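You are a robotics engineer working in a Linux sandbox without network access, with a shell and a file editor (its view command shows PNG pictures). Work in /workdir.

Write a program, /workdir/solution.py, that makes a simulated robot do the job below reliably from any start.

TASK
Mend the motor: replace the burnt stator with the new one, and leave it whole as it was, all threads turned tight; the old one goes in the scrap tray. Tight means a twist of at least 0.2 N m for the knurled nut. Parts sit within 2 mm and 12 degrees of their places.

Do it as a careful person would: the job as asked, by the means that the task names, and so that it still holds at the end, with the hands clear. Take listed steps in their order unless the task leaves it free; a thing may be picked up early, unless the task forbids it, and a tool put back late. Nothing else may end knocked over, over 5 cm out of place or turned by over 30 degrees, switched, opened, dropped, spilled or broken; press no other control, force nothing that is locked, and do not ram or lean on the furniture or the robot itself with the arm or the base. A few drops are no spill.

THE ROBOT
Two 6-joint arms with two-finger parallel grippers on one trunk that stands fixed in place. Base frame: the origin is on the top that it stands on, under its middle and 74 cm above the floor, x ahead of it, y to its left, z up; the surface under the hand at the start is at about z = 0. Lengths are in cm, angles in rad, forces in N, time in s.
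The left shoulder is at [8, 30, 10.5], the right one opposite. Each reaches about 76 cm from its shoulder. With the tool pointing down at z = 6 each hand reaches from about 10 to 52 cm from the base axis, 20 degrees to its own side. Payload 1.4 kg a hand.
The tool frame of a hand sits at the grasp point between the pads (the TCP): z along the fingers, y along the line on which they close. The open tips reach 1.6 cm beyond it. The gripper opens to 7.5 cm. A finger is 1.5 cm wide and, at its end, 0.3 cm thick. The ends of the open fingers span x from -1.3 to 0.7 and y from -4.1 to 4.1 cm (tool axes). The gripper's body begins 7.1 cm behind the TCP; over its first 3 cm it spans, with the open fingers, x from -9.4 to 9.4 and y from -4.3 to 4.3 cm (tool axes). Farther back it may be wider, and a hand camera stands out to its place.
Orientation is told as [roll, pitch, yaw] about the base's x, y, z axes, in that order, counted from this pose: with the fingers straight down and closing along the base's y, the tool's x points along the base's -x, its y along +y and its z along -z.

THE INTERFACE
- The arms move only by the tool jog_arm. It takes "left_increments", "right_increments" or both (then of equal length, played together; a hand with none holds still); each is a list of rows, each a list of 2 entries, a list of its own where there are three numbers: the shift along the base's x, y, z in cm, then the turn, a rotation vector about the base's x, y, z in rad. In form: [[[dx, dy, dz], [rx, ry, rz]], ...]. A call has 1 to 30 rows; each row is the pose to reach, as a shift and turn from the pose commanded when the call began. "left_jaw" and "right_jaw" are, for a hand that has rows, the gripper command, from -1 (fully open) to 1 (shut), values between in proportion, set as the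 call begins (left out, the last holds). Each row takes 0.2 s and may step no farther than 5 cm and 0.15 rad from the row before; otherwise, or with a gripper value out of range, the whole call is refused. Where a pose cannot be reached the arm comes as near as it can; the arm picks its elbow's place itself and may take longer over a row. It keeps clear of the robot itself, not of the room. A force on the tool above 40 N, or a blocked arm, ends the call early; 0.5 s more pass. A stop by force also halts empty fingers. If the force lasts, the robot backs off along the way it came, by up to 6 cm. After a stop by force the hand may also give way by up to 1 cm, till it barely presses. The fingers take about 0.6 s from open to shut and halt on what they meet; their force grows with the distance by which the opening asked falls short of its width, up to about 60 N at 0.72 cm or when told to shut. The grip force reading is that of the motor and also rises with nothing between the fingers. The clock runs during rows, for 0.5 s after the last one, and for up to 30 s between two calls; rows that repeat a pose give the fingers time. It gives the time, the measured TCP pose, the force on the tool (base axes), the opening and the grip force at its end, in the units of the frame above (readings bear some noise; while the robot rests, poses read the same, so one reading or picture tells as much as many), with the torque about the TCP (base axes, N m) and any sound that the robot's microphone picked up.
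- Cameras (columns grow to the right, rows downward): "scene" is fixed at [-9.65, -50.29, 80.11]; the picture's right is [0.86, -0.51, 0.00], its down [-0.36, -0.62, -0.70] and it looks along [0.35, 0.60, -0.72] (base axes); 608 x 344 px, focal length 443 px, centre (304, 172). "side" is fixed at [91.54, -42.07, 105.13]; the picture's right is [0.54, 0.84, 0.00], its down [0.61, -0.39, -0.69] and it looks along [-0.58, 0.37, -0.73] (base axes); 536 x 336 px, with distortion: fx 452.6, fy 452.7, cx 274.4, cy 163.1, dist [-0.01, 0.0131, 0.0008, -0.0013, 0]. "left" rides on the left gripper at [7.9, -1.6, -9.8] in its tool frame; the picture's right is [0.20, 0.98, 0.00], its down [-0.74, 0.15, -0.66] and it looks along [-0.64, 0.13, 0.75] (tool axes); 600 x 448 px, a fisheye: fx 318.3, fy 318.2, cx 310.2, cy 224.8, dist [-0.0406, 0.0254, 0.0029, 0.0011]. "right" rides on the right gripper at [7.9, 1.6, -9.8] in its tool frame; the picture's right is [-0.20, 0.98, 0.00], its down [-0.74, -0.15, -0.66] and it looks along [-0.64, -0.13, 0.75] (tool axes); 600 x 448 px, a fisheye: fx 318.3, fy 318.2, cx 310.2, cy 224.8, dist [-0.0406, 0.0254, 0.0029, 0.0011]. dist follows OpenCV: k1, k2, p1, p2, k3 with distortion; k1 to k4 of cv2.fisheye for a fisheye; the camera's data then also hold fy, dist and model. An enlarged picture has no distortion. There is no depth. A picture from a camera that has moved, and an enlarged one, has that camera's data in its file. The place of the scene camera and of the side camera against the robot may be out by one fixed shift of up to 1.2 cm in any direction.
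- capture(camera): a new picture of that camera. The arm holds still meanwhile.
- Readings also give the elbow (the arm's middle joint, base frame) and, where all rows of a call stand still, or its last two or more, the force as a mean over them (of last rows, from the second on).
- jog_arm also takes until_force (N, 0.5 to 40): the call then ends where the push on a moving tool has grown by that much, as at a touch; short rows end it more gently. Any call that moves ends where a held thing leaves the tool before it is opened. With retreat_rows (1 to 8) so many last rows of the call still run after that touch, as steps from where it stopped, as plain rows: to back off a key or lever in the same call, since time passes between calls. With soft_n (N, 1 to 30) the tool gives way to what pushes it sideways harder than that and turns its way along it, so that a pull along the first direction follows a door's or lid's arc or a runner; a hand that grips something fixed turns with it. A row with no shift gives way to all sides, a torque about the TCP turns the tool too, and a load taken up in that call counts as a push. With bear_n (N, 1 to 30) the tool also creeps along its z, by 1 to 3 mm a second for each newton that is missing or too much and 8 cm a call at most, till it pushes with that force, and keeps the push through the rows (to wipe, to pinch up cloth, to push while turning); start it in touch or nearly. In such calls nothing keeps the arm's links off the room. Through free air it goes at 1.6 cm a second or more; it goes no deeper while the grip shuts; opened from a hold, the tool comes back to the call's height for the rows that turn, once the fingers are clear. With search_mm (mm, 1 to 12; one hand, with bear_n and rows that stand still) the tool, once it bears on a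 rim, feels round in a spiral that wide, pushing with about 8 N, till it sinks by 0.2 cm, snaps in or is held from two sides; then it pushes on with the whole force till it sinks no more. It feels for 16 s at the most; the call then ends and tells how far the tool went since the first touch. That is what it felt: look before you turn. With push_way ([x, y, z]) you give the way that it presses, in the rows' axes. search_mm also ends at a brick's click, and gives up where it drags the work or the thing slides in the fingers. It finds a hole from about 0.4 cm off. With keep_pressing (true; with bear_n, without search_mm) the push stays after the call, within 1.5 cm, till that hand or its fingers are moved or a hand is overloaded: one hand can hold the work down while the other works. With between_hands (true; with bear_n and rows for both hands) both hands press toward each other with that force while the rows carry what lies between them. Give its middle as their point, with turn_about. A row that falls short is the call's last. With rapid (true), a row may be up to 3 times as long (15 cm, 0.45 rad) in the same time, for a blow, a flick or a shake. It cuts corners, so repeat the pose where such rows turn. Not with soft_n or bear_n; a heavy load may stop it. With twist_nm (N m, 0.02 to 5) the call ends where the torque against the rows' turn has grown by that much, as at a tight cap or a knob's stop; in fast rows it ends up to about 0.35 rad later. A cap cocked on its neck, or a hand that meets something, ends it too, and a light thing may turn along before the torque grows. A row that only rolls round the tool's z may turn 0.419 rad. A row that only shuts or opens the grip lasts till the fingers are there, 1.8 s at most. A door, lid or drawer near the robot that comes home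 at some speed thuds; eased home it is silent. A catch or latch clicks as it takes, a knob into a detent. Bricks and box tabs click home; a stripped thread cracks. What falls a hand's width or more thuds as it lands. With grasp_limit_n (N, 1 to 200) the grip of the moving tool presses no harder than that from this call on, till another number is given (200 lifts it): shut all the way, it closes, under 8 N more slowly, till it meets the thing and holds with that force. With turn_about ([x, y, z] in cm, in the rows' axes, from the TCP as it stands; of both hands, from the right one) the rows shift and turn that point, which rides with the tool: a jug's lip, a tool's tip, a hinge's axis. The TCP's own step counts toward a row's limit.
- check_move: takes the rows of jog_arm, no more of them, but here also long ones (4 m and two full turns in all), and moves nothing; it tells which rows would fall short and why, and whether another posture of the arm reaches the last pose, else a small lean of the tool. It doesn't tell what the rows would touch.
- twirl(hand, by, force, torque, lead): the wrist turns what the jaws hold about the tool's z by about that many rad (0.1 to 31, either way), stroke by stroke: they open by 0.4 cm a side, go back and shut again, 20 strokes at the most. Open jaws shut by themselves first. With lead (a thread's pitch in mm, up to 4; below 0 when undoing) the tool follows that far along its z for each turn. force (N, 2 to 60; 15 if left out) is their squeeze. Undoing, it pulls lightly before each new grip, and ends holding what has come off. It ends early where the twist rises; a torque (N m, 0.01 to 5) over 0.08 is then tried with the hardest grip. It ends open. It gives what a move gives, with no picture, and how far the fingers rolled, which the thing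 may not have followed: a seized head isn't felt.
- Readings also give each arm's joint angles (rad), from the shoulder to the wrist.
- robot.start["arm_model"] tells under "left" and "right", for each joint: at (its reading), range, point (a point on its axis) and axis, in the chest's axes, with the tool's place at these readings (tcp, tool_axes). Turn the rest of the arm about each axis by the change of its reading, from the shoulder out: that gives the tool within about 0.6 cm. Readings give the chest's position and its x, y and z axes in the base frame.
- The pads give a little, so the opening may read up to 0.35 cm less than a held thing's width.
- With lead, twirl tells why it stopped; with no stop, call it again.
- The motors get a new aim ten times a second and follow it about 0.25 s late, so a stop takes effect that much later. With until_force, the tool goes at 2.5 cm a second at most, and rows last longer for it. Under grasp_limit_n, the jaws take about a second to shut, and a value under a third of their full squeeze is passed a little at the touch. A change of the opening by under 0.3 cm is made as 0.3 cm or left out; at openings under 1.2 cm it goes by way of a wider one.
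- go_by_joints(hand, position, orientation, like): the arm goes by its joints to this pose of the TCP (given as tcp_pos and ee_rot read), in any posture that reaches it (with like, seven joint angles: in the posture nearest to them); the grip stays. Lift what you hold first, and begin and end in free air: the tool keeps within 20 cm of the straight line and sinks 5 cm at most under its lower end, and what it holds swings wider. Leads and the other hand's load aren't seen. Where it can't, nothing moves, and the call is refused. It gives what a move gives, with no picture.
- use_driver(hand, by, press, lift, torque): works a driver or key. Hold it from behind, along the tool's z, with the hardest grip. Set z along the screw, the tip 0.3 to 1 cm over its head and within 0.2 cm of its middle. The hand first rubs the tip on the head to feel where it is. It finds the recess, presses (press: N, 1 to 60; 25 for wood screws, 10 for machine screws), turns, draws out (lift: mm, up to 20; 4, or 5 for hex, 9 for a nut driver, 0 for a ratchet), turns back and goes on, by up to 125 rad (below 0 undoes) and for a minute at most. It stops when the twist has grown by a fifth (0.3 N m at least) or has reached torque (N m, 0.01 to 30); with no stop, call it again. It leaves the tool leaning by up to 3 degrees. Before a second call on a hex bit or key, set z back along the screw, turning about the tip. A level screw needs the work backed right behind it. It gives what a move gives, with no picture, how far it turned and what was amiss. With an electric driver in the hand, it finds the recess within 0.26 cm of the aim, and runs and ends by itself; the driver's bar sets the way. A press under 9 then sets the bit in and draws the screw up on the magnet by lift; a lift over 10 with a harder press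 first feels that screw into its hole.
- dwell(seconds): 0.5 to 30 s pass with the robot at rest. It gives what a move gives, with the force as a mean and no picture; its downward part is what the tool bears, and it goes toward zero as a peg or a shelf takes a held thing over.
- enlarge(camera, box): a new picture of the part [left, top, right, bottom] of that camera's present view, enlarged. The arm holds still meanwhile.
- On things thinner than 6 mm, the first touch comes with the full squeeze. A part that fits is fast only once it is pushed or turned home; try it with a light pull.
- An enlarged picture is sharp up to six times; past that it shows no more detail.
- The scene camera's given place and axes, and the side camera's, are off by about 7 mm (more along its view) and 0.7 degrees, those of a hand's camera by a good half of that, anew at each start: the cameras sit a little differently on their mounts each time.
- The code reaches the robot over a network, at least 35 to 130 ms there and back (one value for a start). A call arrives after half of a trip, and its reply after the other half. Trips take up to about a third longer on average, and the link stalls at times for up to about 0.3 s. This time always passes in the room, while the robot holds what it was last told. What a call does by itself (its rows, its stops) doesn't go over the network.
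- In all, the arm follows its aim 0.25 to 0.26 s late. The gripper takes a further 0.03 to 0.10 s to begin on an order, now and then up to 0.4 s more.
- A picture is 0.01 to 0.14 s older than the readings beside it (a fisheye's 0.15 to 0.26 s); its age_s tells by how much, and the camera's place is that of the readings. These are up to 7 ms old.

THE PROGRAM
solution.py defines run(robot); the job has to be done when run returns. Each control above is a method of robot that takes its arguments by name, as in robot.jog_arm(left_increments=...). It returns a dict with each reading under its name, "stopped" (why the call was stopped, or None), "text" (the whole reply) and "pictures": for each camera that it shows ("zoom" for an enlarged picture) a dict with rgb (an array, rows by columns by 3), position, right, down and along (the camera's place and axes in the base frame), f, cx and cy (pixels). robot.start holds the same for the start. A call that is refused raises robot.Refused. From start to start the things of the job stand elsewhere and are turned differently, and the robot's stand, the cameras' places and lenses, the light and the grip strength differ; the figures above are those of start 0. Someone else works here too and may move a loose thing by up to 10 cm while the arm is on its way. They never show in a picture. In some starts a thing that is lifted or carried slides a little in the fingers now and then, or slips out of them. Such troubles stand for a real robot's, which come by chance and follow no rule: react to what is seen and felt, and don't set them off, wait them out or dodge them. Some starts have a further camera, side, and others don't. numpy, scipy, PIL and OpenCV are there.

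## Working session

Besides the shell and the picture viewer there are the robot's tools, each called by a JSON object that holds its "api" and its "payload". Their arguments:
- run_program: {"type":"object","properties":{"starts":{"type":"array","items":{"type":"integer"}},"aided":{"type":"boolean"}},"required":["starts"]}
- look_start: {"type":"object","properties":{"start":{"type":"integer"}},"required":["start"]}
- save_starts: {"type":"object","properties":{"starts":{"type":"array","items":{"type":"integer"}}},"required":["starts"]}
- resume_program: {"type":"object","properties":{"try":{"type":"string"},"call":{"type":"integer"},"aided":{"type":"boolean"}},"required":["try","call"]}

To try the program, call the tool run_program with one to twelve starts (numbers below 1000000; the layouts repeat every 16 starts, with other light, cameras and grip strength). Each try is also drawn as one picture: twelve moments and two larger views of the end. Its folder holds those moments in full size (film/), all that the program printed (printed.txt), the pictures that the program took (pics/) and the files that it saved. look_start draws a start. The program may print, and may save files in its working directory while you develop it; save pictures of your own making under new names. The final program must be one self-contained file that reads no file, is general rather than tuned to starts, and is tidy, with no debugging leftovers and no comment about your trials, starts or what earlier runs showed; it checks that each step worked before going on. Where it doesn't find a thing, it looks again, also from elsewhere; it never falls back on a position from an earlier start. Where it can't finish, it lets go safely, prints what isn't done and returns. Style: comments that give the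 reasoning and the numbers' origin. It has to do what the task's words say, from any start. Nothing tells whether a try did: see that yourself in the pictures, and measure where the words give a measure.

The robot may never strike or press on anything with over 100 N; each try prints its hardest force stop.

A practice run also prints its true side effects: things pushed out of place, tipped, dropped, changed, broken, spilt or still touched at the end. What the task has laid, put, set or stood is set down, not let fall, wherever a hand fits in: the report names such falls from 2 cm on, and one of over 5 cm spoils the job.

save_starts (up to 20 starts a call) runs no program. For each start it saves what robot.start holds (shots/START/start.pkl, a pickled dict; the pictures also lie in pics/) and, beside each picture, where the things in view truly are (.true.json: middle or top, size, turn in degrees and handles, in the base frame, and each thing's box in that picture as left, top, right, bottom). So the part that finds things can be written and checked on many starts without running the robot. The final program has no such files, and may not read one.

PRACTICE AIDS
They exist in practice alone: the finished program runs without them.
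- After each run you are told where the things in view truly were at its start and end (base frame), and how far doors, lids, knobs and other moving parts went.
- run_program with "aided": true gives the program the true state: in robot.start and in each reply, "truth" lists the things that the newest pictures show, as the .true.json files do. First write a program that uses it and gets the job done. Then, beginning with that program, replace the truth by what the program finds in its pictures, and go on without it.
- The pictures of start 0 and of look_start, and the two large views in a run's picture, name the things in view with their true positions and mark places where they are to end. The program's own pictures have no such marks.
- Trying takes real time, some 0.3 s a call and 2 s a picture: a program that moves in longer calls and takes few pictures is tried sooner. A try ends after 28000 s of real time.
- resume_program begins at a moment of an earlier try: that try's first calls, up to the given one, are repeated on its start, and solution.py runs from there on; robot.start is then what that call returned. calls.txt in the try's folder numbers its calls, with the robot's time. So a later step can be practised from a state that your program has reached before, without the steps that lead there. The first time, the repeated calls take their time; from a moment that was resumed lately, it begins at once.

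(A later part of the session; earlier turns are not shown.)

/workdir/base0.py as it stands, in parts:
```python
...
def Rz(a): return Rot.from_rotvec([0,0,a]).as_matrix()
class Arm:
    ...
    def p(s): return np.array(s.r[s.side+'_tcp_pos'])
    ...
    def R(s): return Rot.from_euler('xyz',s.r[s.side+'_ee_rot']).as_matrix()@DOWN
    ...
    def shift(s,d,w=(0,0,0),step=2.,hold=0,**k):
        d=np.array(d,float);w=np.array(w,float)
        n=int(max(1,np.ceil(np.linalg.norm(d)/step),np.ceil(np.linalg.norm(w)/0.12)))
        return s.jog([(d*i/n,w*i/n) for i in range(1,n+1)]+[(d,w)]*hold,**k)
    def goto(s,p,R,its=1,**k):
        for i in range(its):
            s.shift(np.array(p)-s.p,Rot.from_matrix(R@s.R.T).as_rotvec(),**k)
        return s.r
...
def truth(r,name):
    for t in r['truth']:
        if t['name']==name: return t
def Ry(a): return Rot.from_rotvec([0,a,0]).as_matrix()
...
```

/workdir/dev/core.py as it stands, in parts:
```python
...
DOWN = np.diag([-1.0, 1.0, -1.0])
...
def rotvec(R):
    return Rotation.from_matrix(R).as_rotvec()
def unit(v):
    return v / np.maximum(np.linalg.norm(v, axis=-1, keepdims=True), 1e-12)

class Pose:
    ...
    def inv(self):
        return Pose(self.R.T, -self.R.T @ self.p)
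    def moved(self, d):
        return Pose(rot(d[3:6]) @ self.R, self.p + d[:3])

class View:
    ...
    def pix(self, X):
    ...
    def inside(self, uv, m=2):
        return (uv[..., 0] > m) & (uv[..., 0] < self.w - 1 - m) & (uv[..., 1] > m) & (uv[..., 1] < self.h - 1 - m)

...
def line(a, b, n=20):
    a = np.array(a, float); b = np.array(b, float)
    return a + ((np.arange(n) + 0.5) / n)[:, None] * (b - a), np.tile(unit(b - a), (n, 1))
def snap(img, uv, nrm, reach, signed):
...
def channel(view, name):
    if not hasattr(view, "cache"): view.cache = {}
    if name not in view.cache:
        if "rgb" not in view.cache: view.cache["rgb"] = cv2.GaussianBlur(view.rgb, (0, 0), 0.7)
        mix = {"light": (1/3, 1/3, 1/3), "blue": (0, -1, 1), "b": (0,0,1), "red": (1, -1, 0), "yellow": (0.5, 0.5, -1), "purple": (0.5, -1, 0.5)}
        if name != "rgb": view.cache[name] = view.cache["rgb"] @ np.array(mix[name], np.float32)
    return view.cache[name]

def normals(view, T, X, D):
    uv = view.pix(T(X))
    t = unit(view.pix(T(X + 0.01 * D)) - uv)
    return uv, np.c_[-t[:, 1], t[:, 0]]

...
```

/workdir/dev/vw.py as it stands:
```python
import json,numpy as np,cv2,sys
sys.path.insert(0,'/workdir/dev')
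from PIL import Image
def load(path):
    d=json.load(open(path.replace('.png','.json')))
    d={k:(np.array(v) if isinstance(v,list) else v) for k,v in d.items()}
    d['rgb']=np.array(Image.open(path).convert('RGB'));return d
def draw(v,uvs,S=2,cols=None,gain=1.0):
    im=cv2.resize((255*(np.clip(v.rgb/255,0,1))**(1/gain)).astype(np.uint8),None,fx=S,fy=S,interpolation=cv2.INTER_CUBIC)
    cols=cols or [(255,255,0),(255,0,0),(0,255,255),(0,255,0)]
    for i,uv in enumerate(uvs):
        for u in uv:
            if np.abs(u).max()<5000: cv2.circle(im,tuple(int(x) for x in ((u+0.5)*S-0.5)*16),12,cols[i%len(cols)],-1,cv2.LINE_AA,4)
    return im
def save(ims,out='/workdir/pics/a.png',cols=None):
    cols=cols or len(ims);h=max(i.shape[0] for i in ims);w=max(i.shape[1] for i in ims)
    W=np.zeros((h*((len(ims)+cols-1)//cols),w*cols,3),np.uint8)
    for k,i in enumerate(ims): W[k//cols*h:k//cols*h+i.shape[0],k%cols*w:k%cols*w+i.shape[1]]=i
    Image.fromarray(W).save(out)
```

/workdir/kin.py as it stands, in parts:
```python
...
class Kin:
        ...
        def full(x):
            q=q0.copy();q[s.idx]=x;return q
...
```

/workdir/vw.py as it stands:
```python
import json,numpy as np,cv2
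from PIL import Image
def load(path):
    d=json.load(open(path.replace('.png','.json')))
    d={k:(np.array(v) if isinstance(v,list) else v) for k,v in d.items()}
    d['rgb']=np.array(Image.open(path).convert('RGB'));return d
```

View /workdir/pics/a.png

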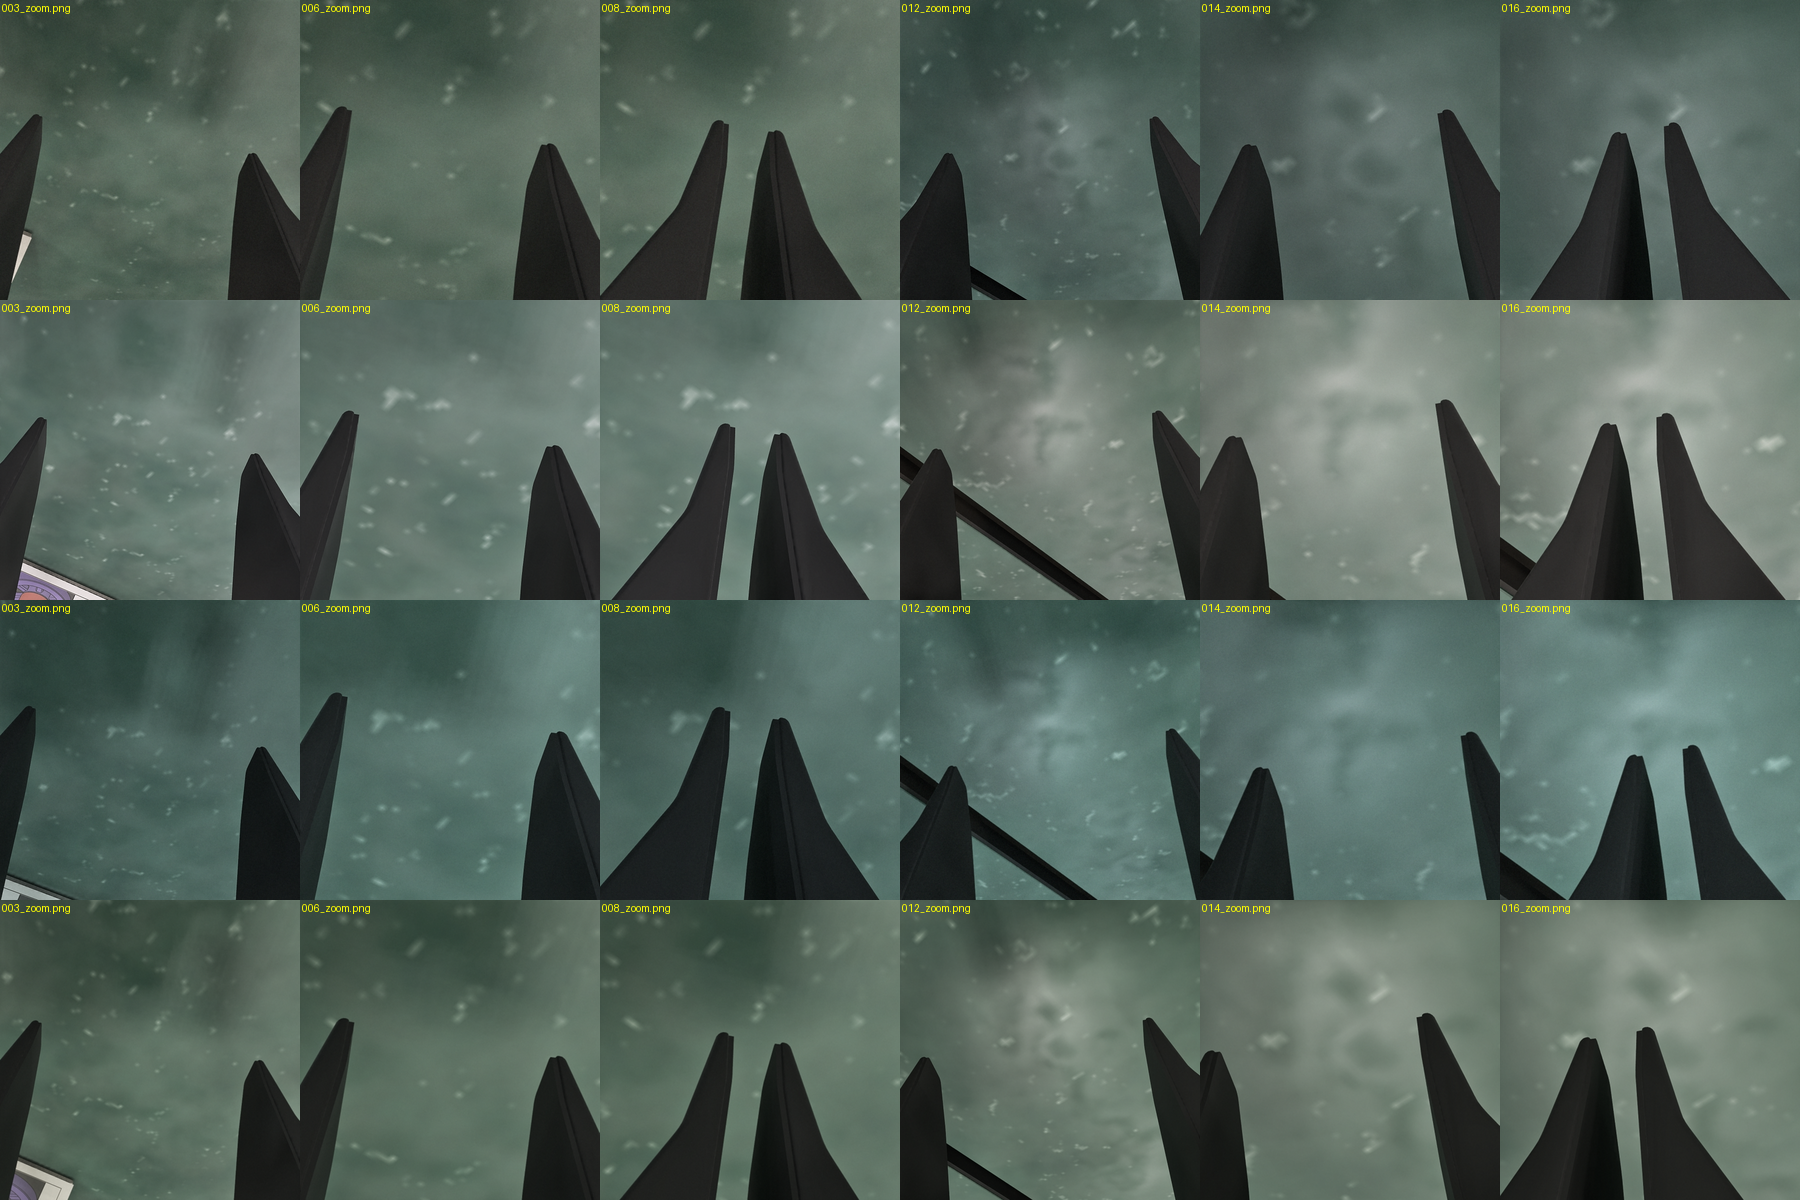

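```bash
cd /workdir; cat > dev/ba3.py <<'EOF'
from vw import *
from core import *
import glob,re
from scipy.optimize import least_squares
def finger(g,o,eye):
    E=[]
    for s in(-1,1):
        a=np.array([g['xa'],s*(o/2+g['ya']),0.2]);b=np.array([g['xb'],s*(o/2+g['yb']),1.35])
        X,D=line(a,b,20) if s<0 else line(b,a,20);E.append((X,D))
        c=np.array([g['xc'],s*(o/2+g['yc']),g['zc']]);w=unit(c-eye);e1=unit(np.array([0,1.,0])-w*w[1]);e2=np.cross(w,e1);e2*=np.sign(e2[2])
        an=np.linspace(-0.2,0.9,8)*s
        X=c+g['r']*(np.cos(an)[:,None]*e2+np.sin(an)[:,None]*e1);D=-np.sin(an)[:,None]*e2+np.cos(an)[:,None]*e1
        E.append((X,D))
    return E
def tip(v,side):
    m=v.rgb.mean(2);m=cv2.GaussianBlur(m,(0,0),1.5)<0.55*np.median(m[:400])
    m=cv2.morphologyEx(m.astype(np.uint8),cv2.MORPH_OPEN,np.ones((3,3)));m[:170]=0
    if side<0: m[:,int(v.c[0]):]=0
    else: m[:,:int(v.c[0])]=0
    y,x=np.nonzero(m);k=y<=y.min()+1
    return np.array([x[k].mean(),y.min()])
g=dict(xa=0.6,ya=0.55,xb=0.6,yb=0.32,xc=0.55,yc=0.19,zc=1.45,r=0.12)
data=[];mounts=[]
for d in sorted(glob.glob('/workdir/runs/005_*')):
    fs=sorted(glob.glob(d+'/pics/*zoom.png'));L=[l for l in open(d+'/printed.txt')]
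    for h in range(2):
        for k in range(3):
            l=L[h*4+1+k];nums=re.findall(r'\[(.*?)\]',l);p=eval(nums[0]);e=eval(nums[1]);o=float(l.split(' o ')[1].split()[0])
            v=View(load(fs[h*3+k]));tool=Pose(Rotation.from_euler('xyz',e).as_matrix()@DOWN,p)
            T=v.pose.inv@tool
            if k==0:
                q=np.array([tip(v,-1),tip(v,1)]);X=np.array([[0.6,s*(o/2+0.2),1.55] for s in(-1,1)])
                r=least_squares(lambda x:np.r_[(v.pix(T.moved(x)(X))-q).ravel(),x[3:]*300],np.zeros(6))
                mounts.append(T.moved(r.x));T0=T
                print(d[-8:],h,T.inv.p.round(2),r.x.round(3))
            data.append((v,o,len(mounts)-1,T0))
print(T0.inv.R.round(4))
free=list(g)
for reach in(10,6,4,3,3):
    obs=[]
    for i,(v,o,m,T0) in enumerate(data):
        T=mounts[m]
        for j,(X,D) in enumerate(finger(g,o,T.inv.p)):
            uv,n=normals(v,T,X,D);n=-n;of,s=snap(channel(v,'light'),uv,n,reach,1)
            obs.append((i,j,v.inside(uv,8)&(s>4),uv+of[:,None]*n,n))
    def res(x):
        gg={k:g[k]+x[i] for i,k in enumerate(free)};x=x[len(free):];Ts=[T.moved(x[6*i:6*i+6]) for i,T in enumerate(mounts)]
        F=[finger(gg,o,Ts[m].inv.p) for v,o,m,T0 in data]
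        out=[((data[i][0].pix(Ts[data[i][2]](F[i][j][0]))-q)*n).sum(1)[ok] for i,j,ok,q,n in obs]
        pr=[np.r_[(Ts[m].inv.p-T0.inv.p)/0.25,rotvec(Ts[m].R@T0.R.T)/0.005]*0.3 for v,o,m,T0 in data[::3]]
        return np.concatenate(out+pr)
    r=least_squares(res,np.zeros(len(free)+6*len(mounts)),loss='cauchy',f_scale=0.5,max_nfev=15,x_scale='jac')
    for i,k in enumerate(free): g[k]+=r.x[i]
    mounts=[T.moved(r.x[len(free)+6*i:][:6]) for i,T in enumerate(mounts)]
    print({k:round(float(v),3) for k,v in g.items()},np.median(abs(r.fun)),len(r.fun))
for v,o,m,T0 in data[::3]: print((mounts[m].inv.p-T0.inv.p).round(2),np.degrees(rotvec(mounts[m].R@T0.R.T)).round(2),(mounts[m]([0,0,1])-T0([0,0,1])).round(2))
save([draw(v,[v.pix(mounts[m](X)) for X,D in finger(g,o,mounts[m].inv.p)],S=1,gain=1.6)[150:450] for v,o,m,T0 in data[:6]],cols=3)
EOF
python3 dev/ba3.py
```

```text
5_start0 0 [ 7.93 -1.63 -9.85] [-0.134  0.015  0.218 -0.    -0.001  0.004]
5_start0 1 [ 7.91  1.6  -9.84] [ 0.015 -0.055  0.892  0.    -0.     0.   ]
5_start2 0 [ 7.8  -1.72 -9.87] [-0.134  0.152  0.444  0.     0.    -0.002]
5_start2 1 [ 7.81  1.58 -9.85] [-0.712  0.213 -1.871  0.002 -0.004  0.021]
5_start5 0 [ 7.85 -1.7  -9.87] [-0.193 -0.067 -0.635 -0.    -0.     0.001]
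5_start5 1 [ 7.84  1.55 -9.79] [-0.589  0.634 -2.338  0.005 -0.006  0.044]
5_start9 0 [ 7.75 -1.71 -9.9 ] [-0.153  0.452 -0.132 -0.    -0.     0.003]
5_start9 1 [ 7.8   1.58 -9.82] [-0.476  0.276 -0.189  0.    -0.     0.   ]
[[-0.2009 -0.7382 -0.644 ]
 [ 0.9796 -0.1533 -0.1299]
 [-0.0028 -0.657   0.7539]]
{'xa': 0.6, 'ya': 0.55, 'xb': 0.6, 'yb': 0.32, 'xc': 0.55, 'yc': 0.19, 'zc': 1.45, 'r': 0.12} 1.530941729524574 1092
{'xa': 0.602, 'ya': 0.549, 'xb': 0.604, 'yb': 0.321, 'xc': 0.551, 'yc': 0.19, 'zc': 1.451, 'r': 0.12} 0.7884098625038888 1084
{'xa': 0.547, 'ya': 0.564, 'xb': 0.533, 'yb': 0.37, 'xc': 0.461, 'yc': 0.179, 'zc': 1.585, 'r': 0.15} 0.13588884790035138 1087
{'xa': 0.542, 'ya': 0.562, 'xb': 0.528, 'yb': 0.368, 'xc': 0.454, 'yc': 0.175, 'zc': 1.577, 'r': 0.161} 0.1401696908972279 1094
{'xa': 0.537, 'ya': 0.562, 'xb': 0.524, 'yb': 0.367, 'xc': 0.448, 'yc': 0.176, 'zc': 1.577, 'r': 0.16} 0.1334692157154434 1188
[ 0.07  0.22 -0.07] [-0.36  0.46  0.32] [-0.11  0.06  0.08]
[ 0.37  0.07 -0.59] [-0.31 -0.15 -0.01] [-0.03 -0.02  0.7 ]
[ 0.36  0.17 -0.07] [-0.02  0.62 -0.27] [-0.1   0.2   0.26]
[ 0.27  0.2  -0.34] [ 0.32  0.64 -0.29] [ 0.01 -0.06  0.45]
[-0.41  0.28  0.71] [ 0.59  0.21 -0.  ] [-0.15 -0.   -0.85]
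[ 0.48 -0.08  0.38] [ 0.09  0.33 -0.11] [0.25 0.57 0.01]
[0.16 0.19 0.52] [-0.25  0.45  0.21] [-0.11  0.49 -0.31]
[-0.18  0.51  0.44] [-0.42  0.06  0.05] [-0.52  0.33 -0.38]
```

View /workdir/pics/a.png

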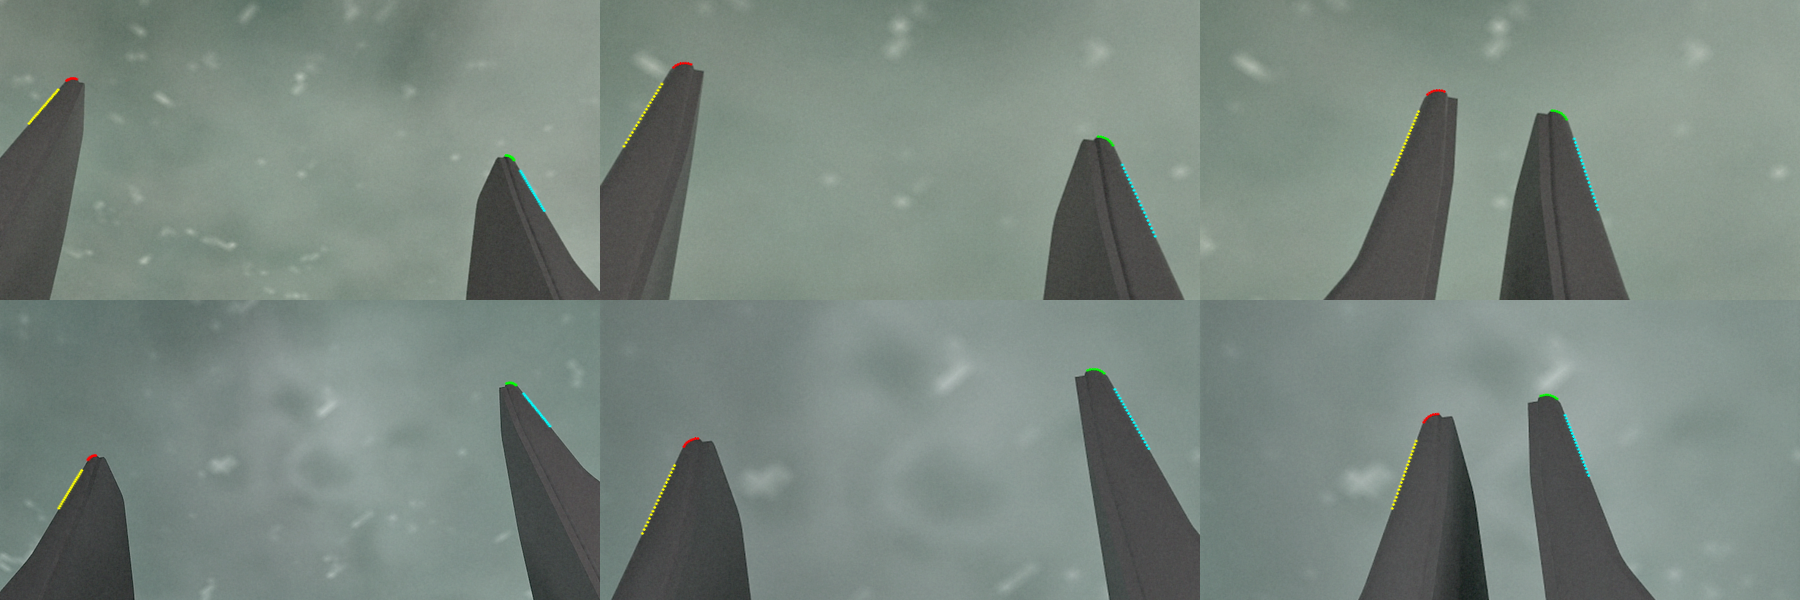

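```bash
cd /workdir
mkdir -p dev/src; cat > dev/src/10_geom.py <<'EOF'
import cv2
import numpy as np
from scipy.optimize import least_squares
from scipy.spatial.transform import Rotation

UP = np.array([0.0, 0.0, 1.0])
DOWN = np.diag([-1.0, 1.0, -1.0])  # the tool's axes at roll = pitch = yaw = 0


def rot(v):
    return Rotation.from_rotvec(np.asarray(v, float)).as_matrix()


def rotvec(R):
    return Rotation.from_matrix(R).as_rotvec()


def unit(v):
    return v / np.maximum(np.linalg.norm(v, axis=-1, keepdims=True), 1e-12)


def wrap(angle):
    return (angle + np.pi) % (2 * np.pi) - np.pi


def heading(v):
    return np.arctan2(v[1], v[0])


class Pose:
    """A rigid motion; calling it maps points."""

    def __init__(self, R=None, p=(0, 0, 0)):
        self.R = np.eye(3) if R is None else np.array(R, float)
        self.p = np.array(p, float)

    def __matmul__(self, other):
        return Pose(self.R @ other.R, self.R @ other.p + self.p)

    def __call__(self, X):
        return np.asarray(X, float) @ self.R.T + self.p

    @property
    def inv(self):
        return Pose(self.R.T, -self.R.T @ self.p)

    def moved(self, d):
        """Shifted by d[:3] and turned about its own origin by d[3:]."""
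        return Pose(rot(d[3:]) @ self.R, self.p + d[:3])

    def to(self, other):
        """The d for which self.moved(d) is the other pose."""
        return np.r_[other.p - self.p, rotvec(other.R @ self.R.T)]
EOF
cat > dev/src/20_view.py <<'EOF'


CHANNELS = {"light": (1 / 3, 1 / 3, 1 / 3), "b": (0, 0, 1), "blue": (0, -1, 1), "red": (1, -1, 0),
            "yellow": (0.5, 0.5, -1), "purple": (0.5, -1, 0.5)}


class View:
    """A picture with its lens and the camera's pose in the base frame."""

    def __init__(self, pic):
        self.rgb = cv2.GaussianBlur(np.asarray(pic["rgb"], np.float32), (0, 0), 0.7)
        self.h, self.w = self.rgb.shape[:2]
        axes = np.column_stack([pic["right"], pic["down"], pic["along"]])
        self.pose = Pose(Rotation.from_matrix(axes).as_matrix(), pic["position"])
        self.f = np.array([pic["f"], pic.get("fy", pic["f"])], float)
        self.c = np.array([pic["cx"], pic["cy"]], float) - 0.5
        # The radial distortion of a fixed camera is under a pixel; only a fisheye's matters.
        self.k = np.array(pic["dist"], float) if pic.get("model") == "fisheye" else None
        self.mixes = {"rgb": self.rgb}

    def channel(self, name):
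        if name not in self.mixes:
            self.mixes[name] = self.rgb @ np.array(CHANNELS[name], np.float32)
        return self.mixes[name]

    def stretch(self, angle):
        k, a = self.k, angle * angle
        return 1 + a * (k[0] + a * (k[1] + a * (k[2] + a * k[3])))

    def pix(self, X):
        """Pixels of points given in the camera's frame."""
        if self.k is None:
            return X[..., :2] / np.maximum(X[..., 2:], 1e-3) * self.f + self.c
        r = np.maximum(np.hypot(X[..., 0], X[..., 1]), 1e-9)
        angle = np.arctan2(r, X[..., 2])
        return X[..., :2] * (angle * self.stretch(angle) / r)[..., None] * self.f + self.c

    def rays(self, uv):
        """Unit rays of pixels, in the camera's frame."""
        xy = (np.asarray(uv, float) - self.c) / self.f
        if self.k is None:
            return unit(np.concatenate([xy, np.ones_like(xy[..., :1])], -1))
        angle = r = np.maximum(np.linalg.norm(xy, axis=-1), 1e-9)
        for _ in range(8):
            angle = r / self.stretch(angle)
        return np.concatenate([xy * (np.sin(angle) / r)[..., None], np.cos(angle)[..., None]], -1)

    def inside(self, uv, margin=3):
        return ((uv > margin) & (uv < np.array([self.w, self.h]) - 1 - margin)).all(-1)


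def sample(image, uv):
    uv = uv.astype(np.float32)
    return cv2.remap(image, uv[..., 0], uv[..., 1], cv2.INTER_LINEAR, borderMode=cv2.BORDER_REPLICATE)


class Edge:
    """Points X with tangents D on a thing's outline. Seen from the camera the tangents run
    anticlockwise round it; sign tells whether the channel rises (+1) or falls (-1) outward."""

    def __init__(self, curve, channel="rgb", sign=0, name=""):
        self.X, self.D = curve
        self.channel, self.sign, self.name = channel, sign, name

    def without(self, mask):
        return Edge((self.X[~mask], self.D[~mask]), self.channel, self.sign, self.name)

    def project(self, view, T):
        uv = view.pix(T(self.X))
        t = unit(view.pix(T(self.X + 0.01 * self.D)) - uv)
        return uv, np.c_[-t[:, 1], t[:, 0]]


def arc(r, z, n=48, mid=0.0, half=np.pi, centre=(0, 0)):
    a = mid + half * (2 * (np.arange(n) + 0.5) / n - 1)
    return (np.c_[centre[0] + r * np.cos(a), centre[1] + r * np.sin(a), np.full(n, float(z))],
            np.c_[-np.sin(a), np.cos(a), np.zeros(n)])


def line(a, b, n=16):
    a, b = np.array(a, float), np.array(b, float)
    return a + ((np.arange(n) + 0.5) / n)[:, None] * (b - a), np.tile(unit(b - a), (n, 1))


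def behind(X, eye, r, z0, z1):
    """Which points an upright cylinder on the z axis hides from the eye."""
    d = eye - X
    dz = np.where(np.abs(d[:, 2]) < 1e-6, 1e-6, d[:, 2])
    ta, tb = (z0 - X[:, 2]) / dz, (z1 - X[:, 2]) / dz
    lo, hi = np.maximum(np.minimum(ta, tb), 0), np.minimum(np.maximum(ta, tb), 1)
    t = np.clip(-(X[:, :2] * d[:, :2]).sum(1) / np.maximum((d[:, :2] ** 2).sum(1), 1e-9), lo, hi)
    return (hi > lo) & (np.linalg.norm(X[:, :2] + t[:, None] * d[:, :2], axis=1) < r)


def snap(view, edge, uv, normal, reach):
    """Offset along each normal to the best step in the edge's channel, and that step's height."""
    s = np.arange(-reach - 1, reach + 1.01, 0.5)
    profile = sample(view.channel(edge.channel), uv[:, None] + s[None, :, None] * normal[:, None])
    d = profile[:, 2:] - profile[:, :-2]
    d = np.linalg.norm(d, axis=2) / np.sqrt(3) if d.ndim == 3 else d * edge.sign if edge.sign else np.abs(d)
    s = s[1:-1]
    peak = (d[:, 1:-1] >= d[:, :-2]) & (d[:, 1:-1] > d[:, 2:])
    score = np.where(peak, d[:, 1:-1], 0) * np.exp(-0.5 * (s[1:-1] / reach) ** 2)
    rows, i = np.arange(len(uv)), score.argmax(1) + 1
    a, b, c = d[rows, i - 1], d[rows, i], d[rows, i + 1]
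    return s[i] + np.clip(0.25 * (a - c) / np.minimum(a - 2 * b + c, -1e-9), -0.5, 0.5), score.max(1)


def slopes(view, channel, signed, blur):
    """Gradient directions, weighted 0..1 by strength; as doubled angles where the sign is open."""
    key = (channel, signed, blur)
    if key not in view.mixes:
        image = view.channel(channel)
        image = cv2.GaussianBlur(image, (0, 0), blur if signed else 1.0)
        gx, gy = cv2.Sobel(image, -1, 1, 0, scale=1 / 8), cv2.Sobel(image, -1, 0, 1, scale=1 / 8)
        if signed:
            field = np.dstack([gx, gy]) / (np.hypot(gx, gy) + 3 / blur)[..., None]
        else:
            tensor = [np.atleast_3d(m).mean(2) for m in (gx * gx - gy * gy, 2 * gx * gy, gx * gx + gy * gy)]
            tensor = cv2.GaussianBlur(np.dstack(tensor), (0, 0), blur)
            field = tensor[..., :2] / (tensor[..., 2:] + 4 / blur)
        view.mixes[key] = field.astype(np.float32)
    return view.mixes[key]


def slide(view, edges, T, span, blur=2):
    """Slide a projected outline over the picture by up to span pixels. Gives the best match
    (0..1) and the pose swung about the camera so that it lies there."""
    steps = np.arange(-(span // blur), span // blur + 1) * blur
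    total, count = np.zeros((len(steps), len(steps)), np.float32), 0
    for edge in edges:
        uv, n = edge.project(view, T)
        field = slopes(view, edge.channel, bool(edge.sign), blur)
        n = n * edge.sign if edge.sign else np.c_[n[:, 0] ** 2 - n[:, 1] ** 2, 2 * n[:, 0] * n[:, 1]]
        for (u, v), way in zip(np.rint(uv).astype(int), n.astype(np.float32)):
            cols, rows = u + steps, v + steps
            ci, ri = np.flatnonzero((cols >= 0) & (cols < view.w)), np.flatnonzero((rows >= 0) & (rows < view.h))
            if len(ci) and len(ri):
                patch = field[rows[ri[0]]:rows[ri[-1]] + 1:blur, cols[ci[0]]:cols[ci[-1]] + 1:blur]
                total[ri[0]:ri[-1] + 1, ci[0]:ci[-1] + 1] += patch @ way
        count += len(uv)
    row, col = np.unravel_index(total.argmax(), total.shape)
    middle = np.mean([view.pix(T(e.X)).mean(0) for e in edges], axis=0)
    a, b = view.rays(middle), view.rays(middle + [steps[col], steps[row]])
    return total.max() / count, Pose(rot(np.cross(a, b))) @ T


def fit(view, outline, T, prior, reaches=(5, 3, 2, 2)):
    """Refine a thing's pose T in the camera's frame until its outline lies on the picture's edges.
    outline(T) gives the visible edges and prior(T) the departures from what is known otherwise,
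    in standard deviations. Gives the pose and the share of each edge's points that agree."""
    for reach in reaches:
        edges = [e for e in outline(T) if len(e.X)]
        if not edges:
            return T, {"all": 0.0}
        X = np.vstack([e.X for e in edges])
        goal, normal, valid = [], [], []
        for edge in edges:
            uv, n = edge.project(view, T)
            offset, height = snap(view, edge, uv, n, reach)
            goal.append(uv + offset[:, None] * n)
            normal.append(n)
            valid.append(view.inside(uv) & (height > 2.5))
        goal, normal, valid = np.vstack(goal), np.vstack(normal), np.concatenate(valid)

        def misses(P):
            # Neighbouring points err alike, so each counts as if it were good to 1.2 pixels only.
            return np.r_[((view.pix(P(X)) - goal) * normal).sum(1) / 1.2, prior(P)]

        for _ in range(4):
            r = misses(T)
            J = np.column_stack([(misses(T.moved(d)) - r) / 1e-4 for d in 1e-4 * np.eye(6)])
            w = np.ones(len(r))
            w[:len(X)] = valid / (1 + (r[:len(X)] / (0.2 * reach)) ** 2)
            T = T.moved(np.linalg.solve(J.T @ (w[:, None] * J) + 1e-3 * np.eye(6), -J.T @ (w * r)))
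    agree = valid & (np.abs(misses(T)[:len(X)]) < 0.9)
    names = np.concatenate([[e.name] * len(e.X) for e in edges])
    return T, {"all": agree.mean(), **{name: agree[names == name].mean() for name in set(names) if name}}
EOF
cat > dev/plate0.py <<'EOF'

def plate_edges(eye):
    edges = []
    for sx in (-1, 1):
        for sy in (-1, 1):
            edges.append(Edge(arc(0.42, 1.3, 12, centre=(4.6 * sx, 5.6 * sy)), "b", 1, "screws"))
    for n, half, length in (((1, 0, 0), 5.5, 6.5), ((0, 1, 0), 6.5, 5.5), ((-1, 0, 0), 5.5, 6.5), ((0, -1, 0), 6.5, 5.5)):
        n = np.array(n, float); t = np.cross(UP, n) * (length - 0.5)
        out, z = max([(half - 0.15, 1.2), (half, 1.05), (half, 0.15)], key=lambda c: (c[0] - eye @ n) / (eye[2] - c[1]))
        if z > 1:
            edges.append(Edge(line(n * out - t + UP * z, n * out + t + UP * z, 24), "blue", -1, "sides"))
    return [e.without(behind(e.X, eye, 3.0, 1.2, 8.4)|behind(e.X, eye, 1.5, 1.2, 10.6)) for e in edges]
def motor0(T):
    eye=T.inv.p;az=heading(eye)
    return plate_edges(eye)+[Edge(arc(1.384,10.49,24,az+np.pi,1.4),name='nut'),Edge(arc(2.176,8.35,24,az,1.2),'light',1,'bell')]
def track0(v,T0,span=60):
    best=max((slide(v,[e for e in plate_edges(T.inv.p) if len(e.X)],T,span) for T in [Pose(T0.R,T0.p*s) for s in (0.94,0.97,1,1.03,1.06)]),key=lambda r:r[0])
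    pr=lambda T:T0.to(T)/np.array([3,3,3,.15,.15,.15])
    T,q=fit(v,lambda T:plate_edges(T.inv.p),best[1],pr,(6,4,3))
    T,q=fit(v,motor0,T,pr,(4,3,2,2))
    return T,q,best[0]
def finger_edges(opening, eye):
    edges = []
    for s in (-1, 1):
        a, b = (0.60, s * (opening / 2 + 0.562), 0.07), (0.585, s * (opening / 2 + 0.367), 1.22)
        edges.append(Edge(line(b, a) if s < 0 else line(a, b), "light", 1))
        c = np.array([0.50, s * (opening / 2 + 0.176), 1.445])
        w = unit(c - eye); side = unit(np.array([0, 1.0, 0]) - w * w[1]); tip = np.cross(side, w); tip *= np.sign(tip[2])
        a = s * np.linspace(-0.2, 0.9, 8)[:, None]
        edges.append(Edge((c + 0.16 * (np.cos(a) * tip + np.sin(a) * side), np.sin(a) * tip - np.cos(a) * side), "light", 1, "tips"))
    return edges
def mount0(v,T0,opening):
    best=max((slide(v,finger_edges(opening,T.inv.p),T,80) for T in [Pose(T0.R,T0.p*s) for s in np.arange(0.91,1.095,0.01)]),key=lambda r:r[0])
    T=Pose(T0.R,best[1]([0,0,1.4])-T0.R@[0,0,1.4])
    return fit(v,lambda T:finger_edges(opening,T.inv.p),T,lambda T:T0.to(T)/np.array([.5,.5,.5,.006,.006,.006]),(8,5,3,2,2))+(best[0],)
EOF
cat base0.py > solution.py; cat >> solution.py <<'EOF'
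def run(robot):
    L=Arm(robot,'left');D=[]
    m=np.array(truth(robot.start,'knurled nut')['centre']);yaw=truth(robot.start,'knurled nut')['yaw']
    az=np.arctan2(m[1]-30,m[0]-6);rad=np.array([np.cos(az),np.sin(az),0]);tan=np.array([-rad[1],rad[0],0])
    L.goto([24,32,14],Rz(0.5)@Ry(-0.15)@DOWN);L.shift([0,0,0],hold=1)
    z=robot.enlarge(camera='left',box=[190,80,430,320])['pictures']['zoom'];r0=L.r
    def shot(tag):
        r=robot.capture(camera='left');D.append((tag,{k:v for k,v in L.r.items() if k.startswith('left')},r['pictures']['left']))
    b=np.array([m[0],m[1],0])
    def go(dr,dt,zz,y,pit=0.17,its=1):
        L.goto(b+dr*rad+dt*tan+[0,0,zz],Rz(az+y)@Ry(-pit)@DOWN,its=its);shot((dr,dt,zz,y,pit))
    go(-8,4,15,0);go(0,0,15,0,its=2);go(0,0,13,0);go(0,0,15,0);go(0,2,15,0);go(0,0,15,0);go(0,-2,15,0);go(0,0,15,0);go(-2,0,15,0);go(0,0,15,0)
    for y in (0.5,1.0,1.5,1.0,0,-0.5,-1,-1.5,-1,0): go(0,0,13.5,y)
    go(-10,0,14,0);go(-12,0,6,0);go(-8,10,14,-0.5);go(-8,10,5,-0.5);go(-8,10,14,-0.5);go(-10,-10,14,0.5);go(-10,-10,5,0.5)
    pickle.dump(dict(m=m,yaw=yaw,z=z,r0={k:v for k,v in r0.items() if k.startswith('left')},D=D,model=robot.start['arm_model'],chest=robot.start['chest position']),open('data.pkl','wb'))
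EOF
```

```text
(no output)
```

{"api": "run_program", "payload": {"starts": [0,7,13,26], "aided": true}}

```text
start 0: the program ran to its end; ended at 51 s after 58 calls; force stops 0; side effects: none; picture: runs/006_start0/film.png
truly, at the start (base frame, cm): new stator middle [37.6, -2.0, 1.1], turned -40.0 degrees; brass spacer middle [31.0, 13.0, 7.0], turned -90.0 degrees; purple rotor bell middle [31.0, 13.0, 6.1], turned -90.0 degrees; red collar middle [31.0, 13.0, 8.7], turned -90.0 degrees; knurled nut middle [31.0, 13.0, 9.8], turned -90.0 degrees; burnt stator middle [31.0, 13.0, 5.4], turned -90.0 degrees; mend scrap top [20.3, -16.9, 0.4], turned -101.0 degrees; leaflet middle [54.0, 15.5, 13.3], turned -86.0 degrees; scrap tray middle [20.3, -16.9, 1.1], turned -101.0 degrees
truly, at the end (base frame, cm): new stator middle [37.6, -2.0, 1.1], turned -40.0 degrees; purple rotor bell middle [31.0, 13.0, 6.1], turned -90.0 degrees; knurled nut middle [31.0, 13.0, 9.8], turned -90.0 degrees; mend scrap top [20.3, -16.9, 0.4], turned -101.0 degrees; scrap tray middle [20.3, -16.9, 1.1], turned -101.0 degrees; leaflet middle [54.0, 15.5, 13.3], turned -86.0 degrees

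start 7: the program ran to its end; ended at 47 s after 58 calls; force stops 0; side effects: none; picture: runs/006_start7/film.png
truly, at the start (base frame, cm): new stator middle [28.0, -3.6, 1.1], turned 121.0 degrees; purple rotor bell middle [36.0, 8.0, 6.1], turned -90.0 degrees; red collar middle [36.0, 8.0, 8.7], turned -90.0 degrees; knurled nut middle [36.0, 8.0, 9.8], turned -90.0 degrees; burnt stator middle [36.0, 8.0, 5.4], turned -90.0 degrees; mend scrap top [37.9, -26.4, 0.4], turned -70.0 degrees; scrap tray middle [37.9, -26.4, 1.1], turned -70.0 degrees; leaflet middle [54.0, 21.8, 13.3], turned -89.0 degrees
truly, at the end (base frame, cm): new stator middle [28.0, -3.6, 1.1], turned 121.0 degrees; purple rotor bell middle [36.0, 8.0, 6.1], turned -90.0 degrees; knurled nut middle [36.0, 8.0, 9.8], turned -90.0 degrees; burnt stator middle [36.0, 8.0, 5.4], turned -90.0 degrees; mend scrap top [37.9, -26.4, 0.4], turned -70.0 degrees; scrap tray middle [37.9, -26.4, 1.1], turned -70.0 degrees; leaflet middle [54.0, 21.8, 13.3], turned -89.0 degrees

start 13: the program ran to its end; ended at 49 s after 58 calls; force stops 0; side effects: none; picture: runs/006_start13/film.png
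truly, at the start (base frame, cm): new stator middle [36.8, 8.7, 1.1], turned -120.0 degrees; brass spacer middle [36.0, 23.0, 7.0], turned -90.0 degrees; purple rotor bell middle [36.0, 23.0, 6.1], turned -90.0 degrees; red collar middle [36.0, 23.0, 8.7], turned -90.0 degrees; knurled nut middle [36.0, 23.0, 9.8], turned -90.0 degrees; burnt stator middle [36.0, 23.0, 5.4], turned -90.0 degrees; mend scrap top [23.2, -7.2, 0.4], turned -92.0 degrees; leaflet middle [55.1, 32.4, 13.3], turned -89.0 degrees; scrap tray middle [23.2, -7.2, 1.1], turned -92.0 degrees
truly, at the end (base frame, cm): new stator middle [36.8, 8.7, 1.1], turned -120.0 degrees; purple rotor bell middle [36.0, 23.0, 6.1], turned -90.0 degrees; red collar middle [36.0, 23.0, 8.7], turned -90.0 degrees; knurled nut middle [36.0, 23.0, 9.8], turned -90.0 degrees; mend scrap top [23.2, -7.2, 0.4], turned -92.0 degrees; scrap tray middle [23.2, -7.2, 1.1], turned -92.0 degrees; leaflet middle [55.1, 32.4, 13.3], turned -89.0 degrees

start 26: the program ran to its end; ended at 46 s after 58 calls; force stops 0; side effects: none; picture: runs/006_start26/film.png
truly, at the start (base frame, cm): new stator middle [23.1, -1.2, 1.1], turned -91.0 degrees; brass spacer middle [26.0, 13.0, 7.0], turned -90.0 degrees; purple rotor bell middle [26.0, 13.0, 6.1], turned -90.0 degrees; red collar middle [26.0, 13.0, 8.7], turned -90.0 degrees; knurled nut middle [26.0, 13.0, 9.8], turned -90.0 degrees; burnt stator middle [26.0, 13.0, 5.4], turned -90.0 degrees; mend scrap top [31.6, -22.5, 0.4], turned -98.0 degrees; scrap tray middle [31.6, -22.5, 1.1], turned -98.0 degrees; leaflet middle [46.6, 26.0, 13.3], turned -85.0 degrees
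truly, at the end (base frame, cm): new stator middle [23.1, -1.2, 1.1], turned -91.0 degrees; purple rotor bell middle [26.0, 13.0, 6.1], turned -90.0 degrees; red collar middle [26.0, 13.0, 8.7], turned -90.0 degrees; knurled nut middle [26.0, 13.0, 9.8], turned -90.0 degrees; mend scrap top [31.6, -22.5, 0.4], turned -98.0 degrees; scrap tray middle [31.6, -22.5, 1.1], turned -98.0 degrees; leaflet middle [46.6, 26.0, 13.3], turned -85.0 degrees
```

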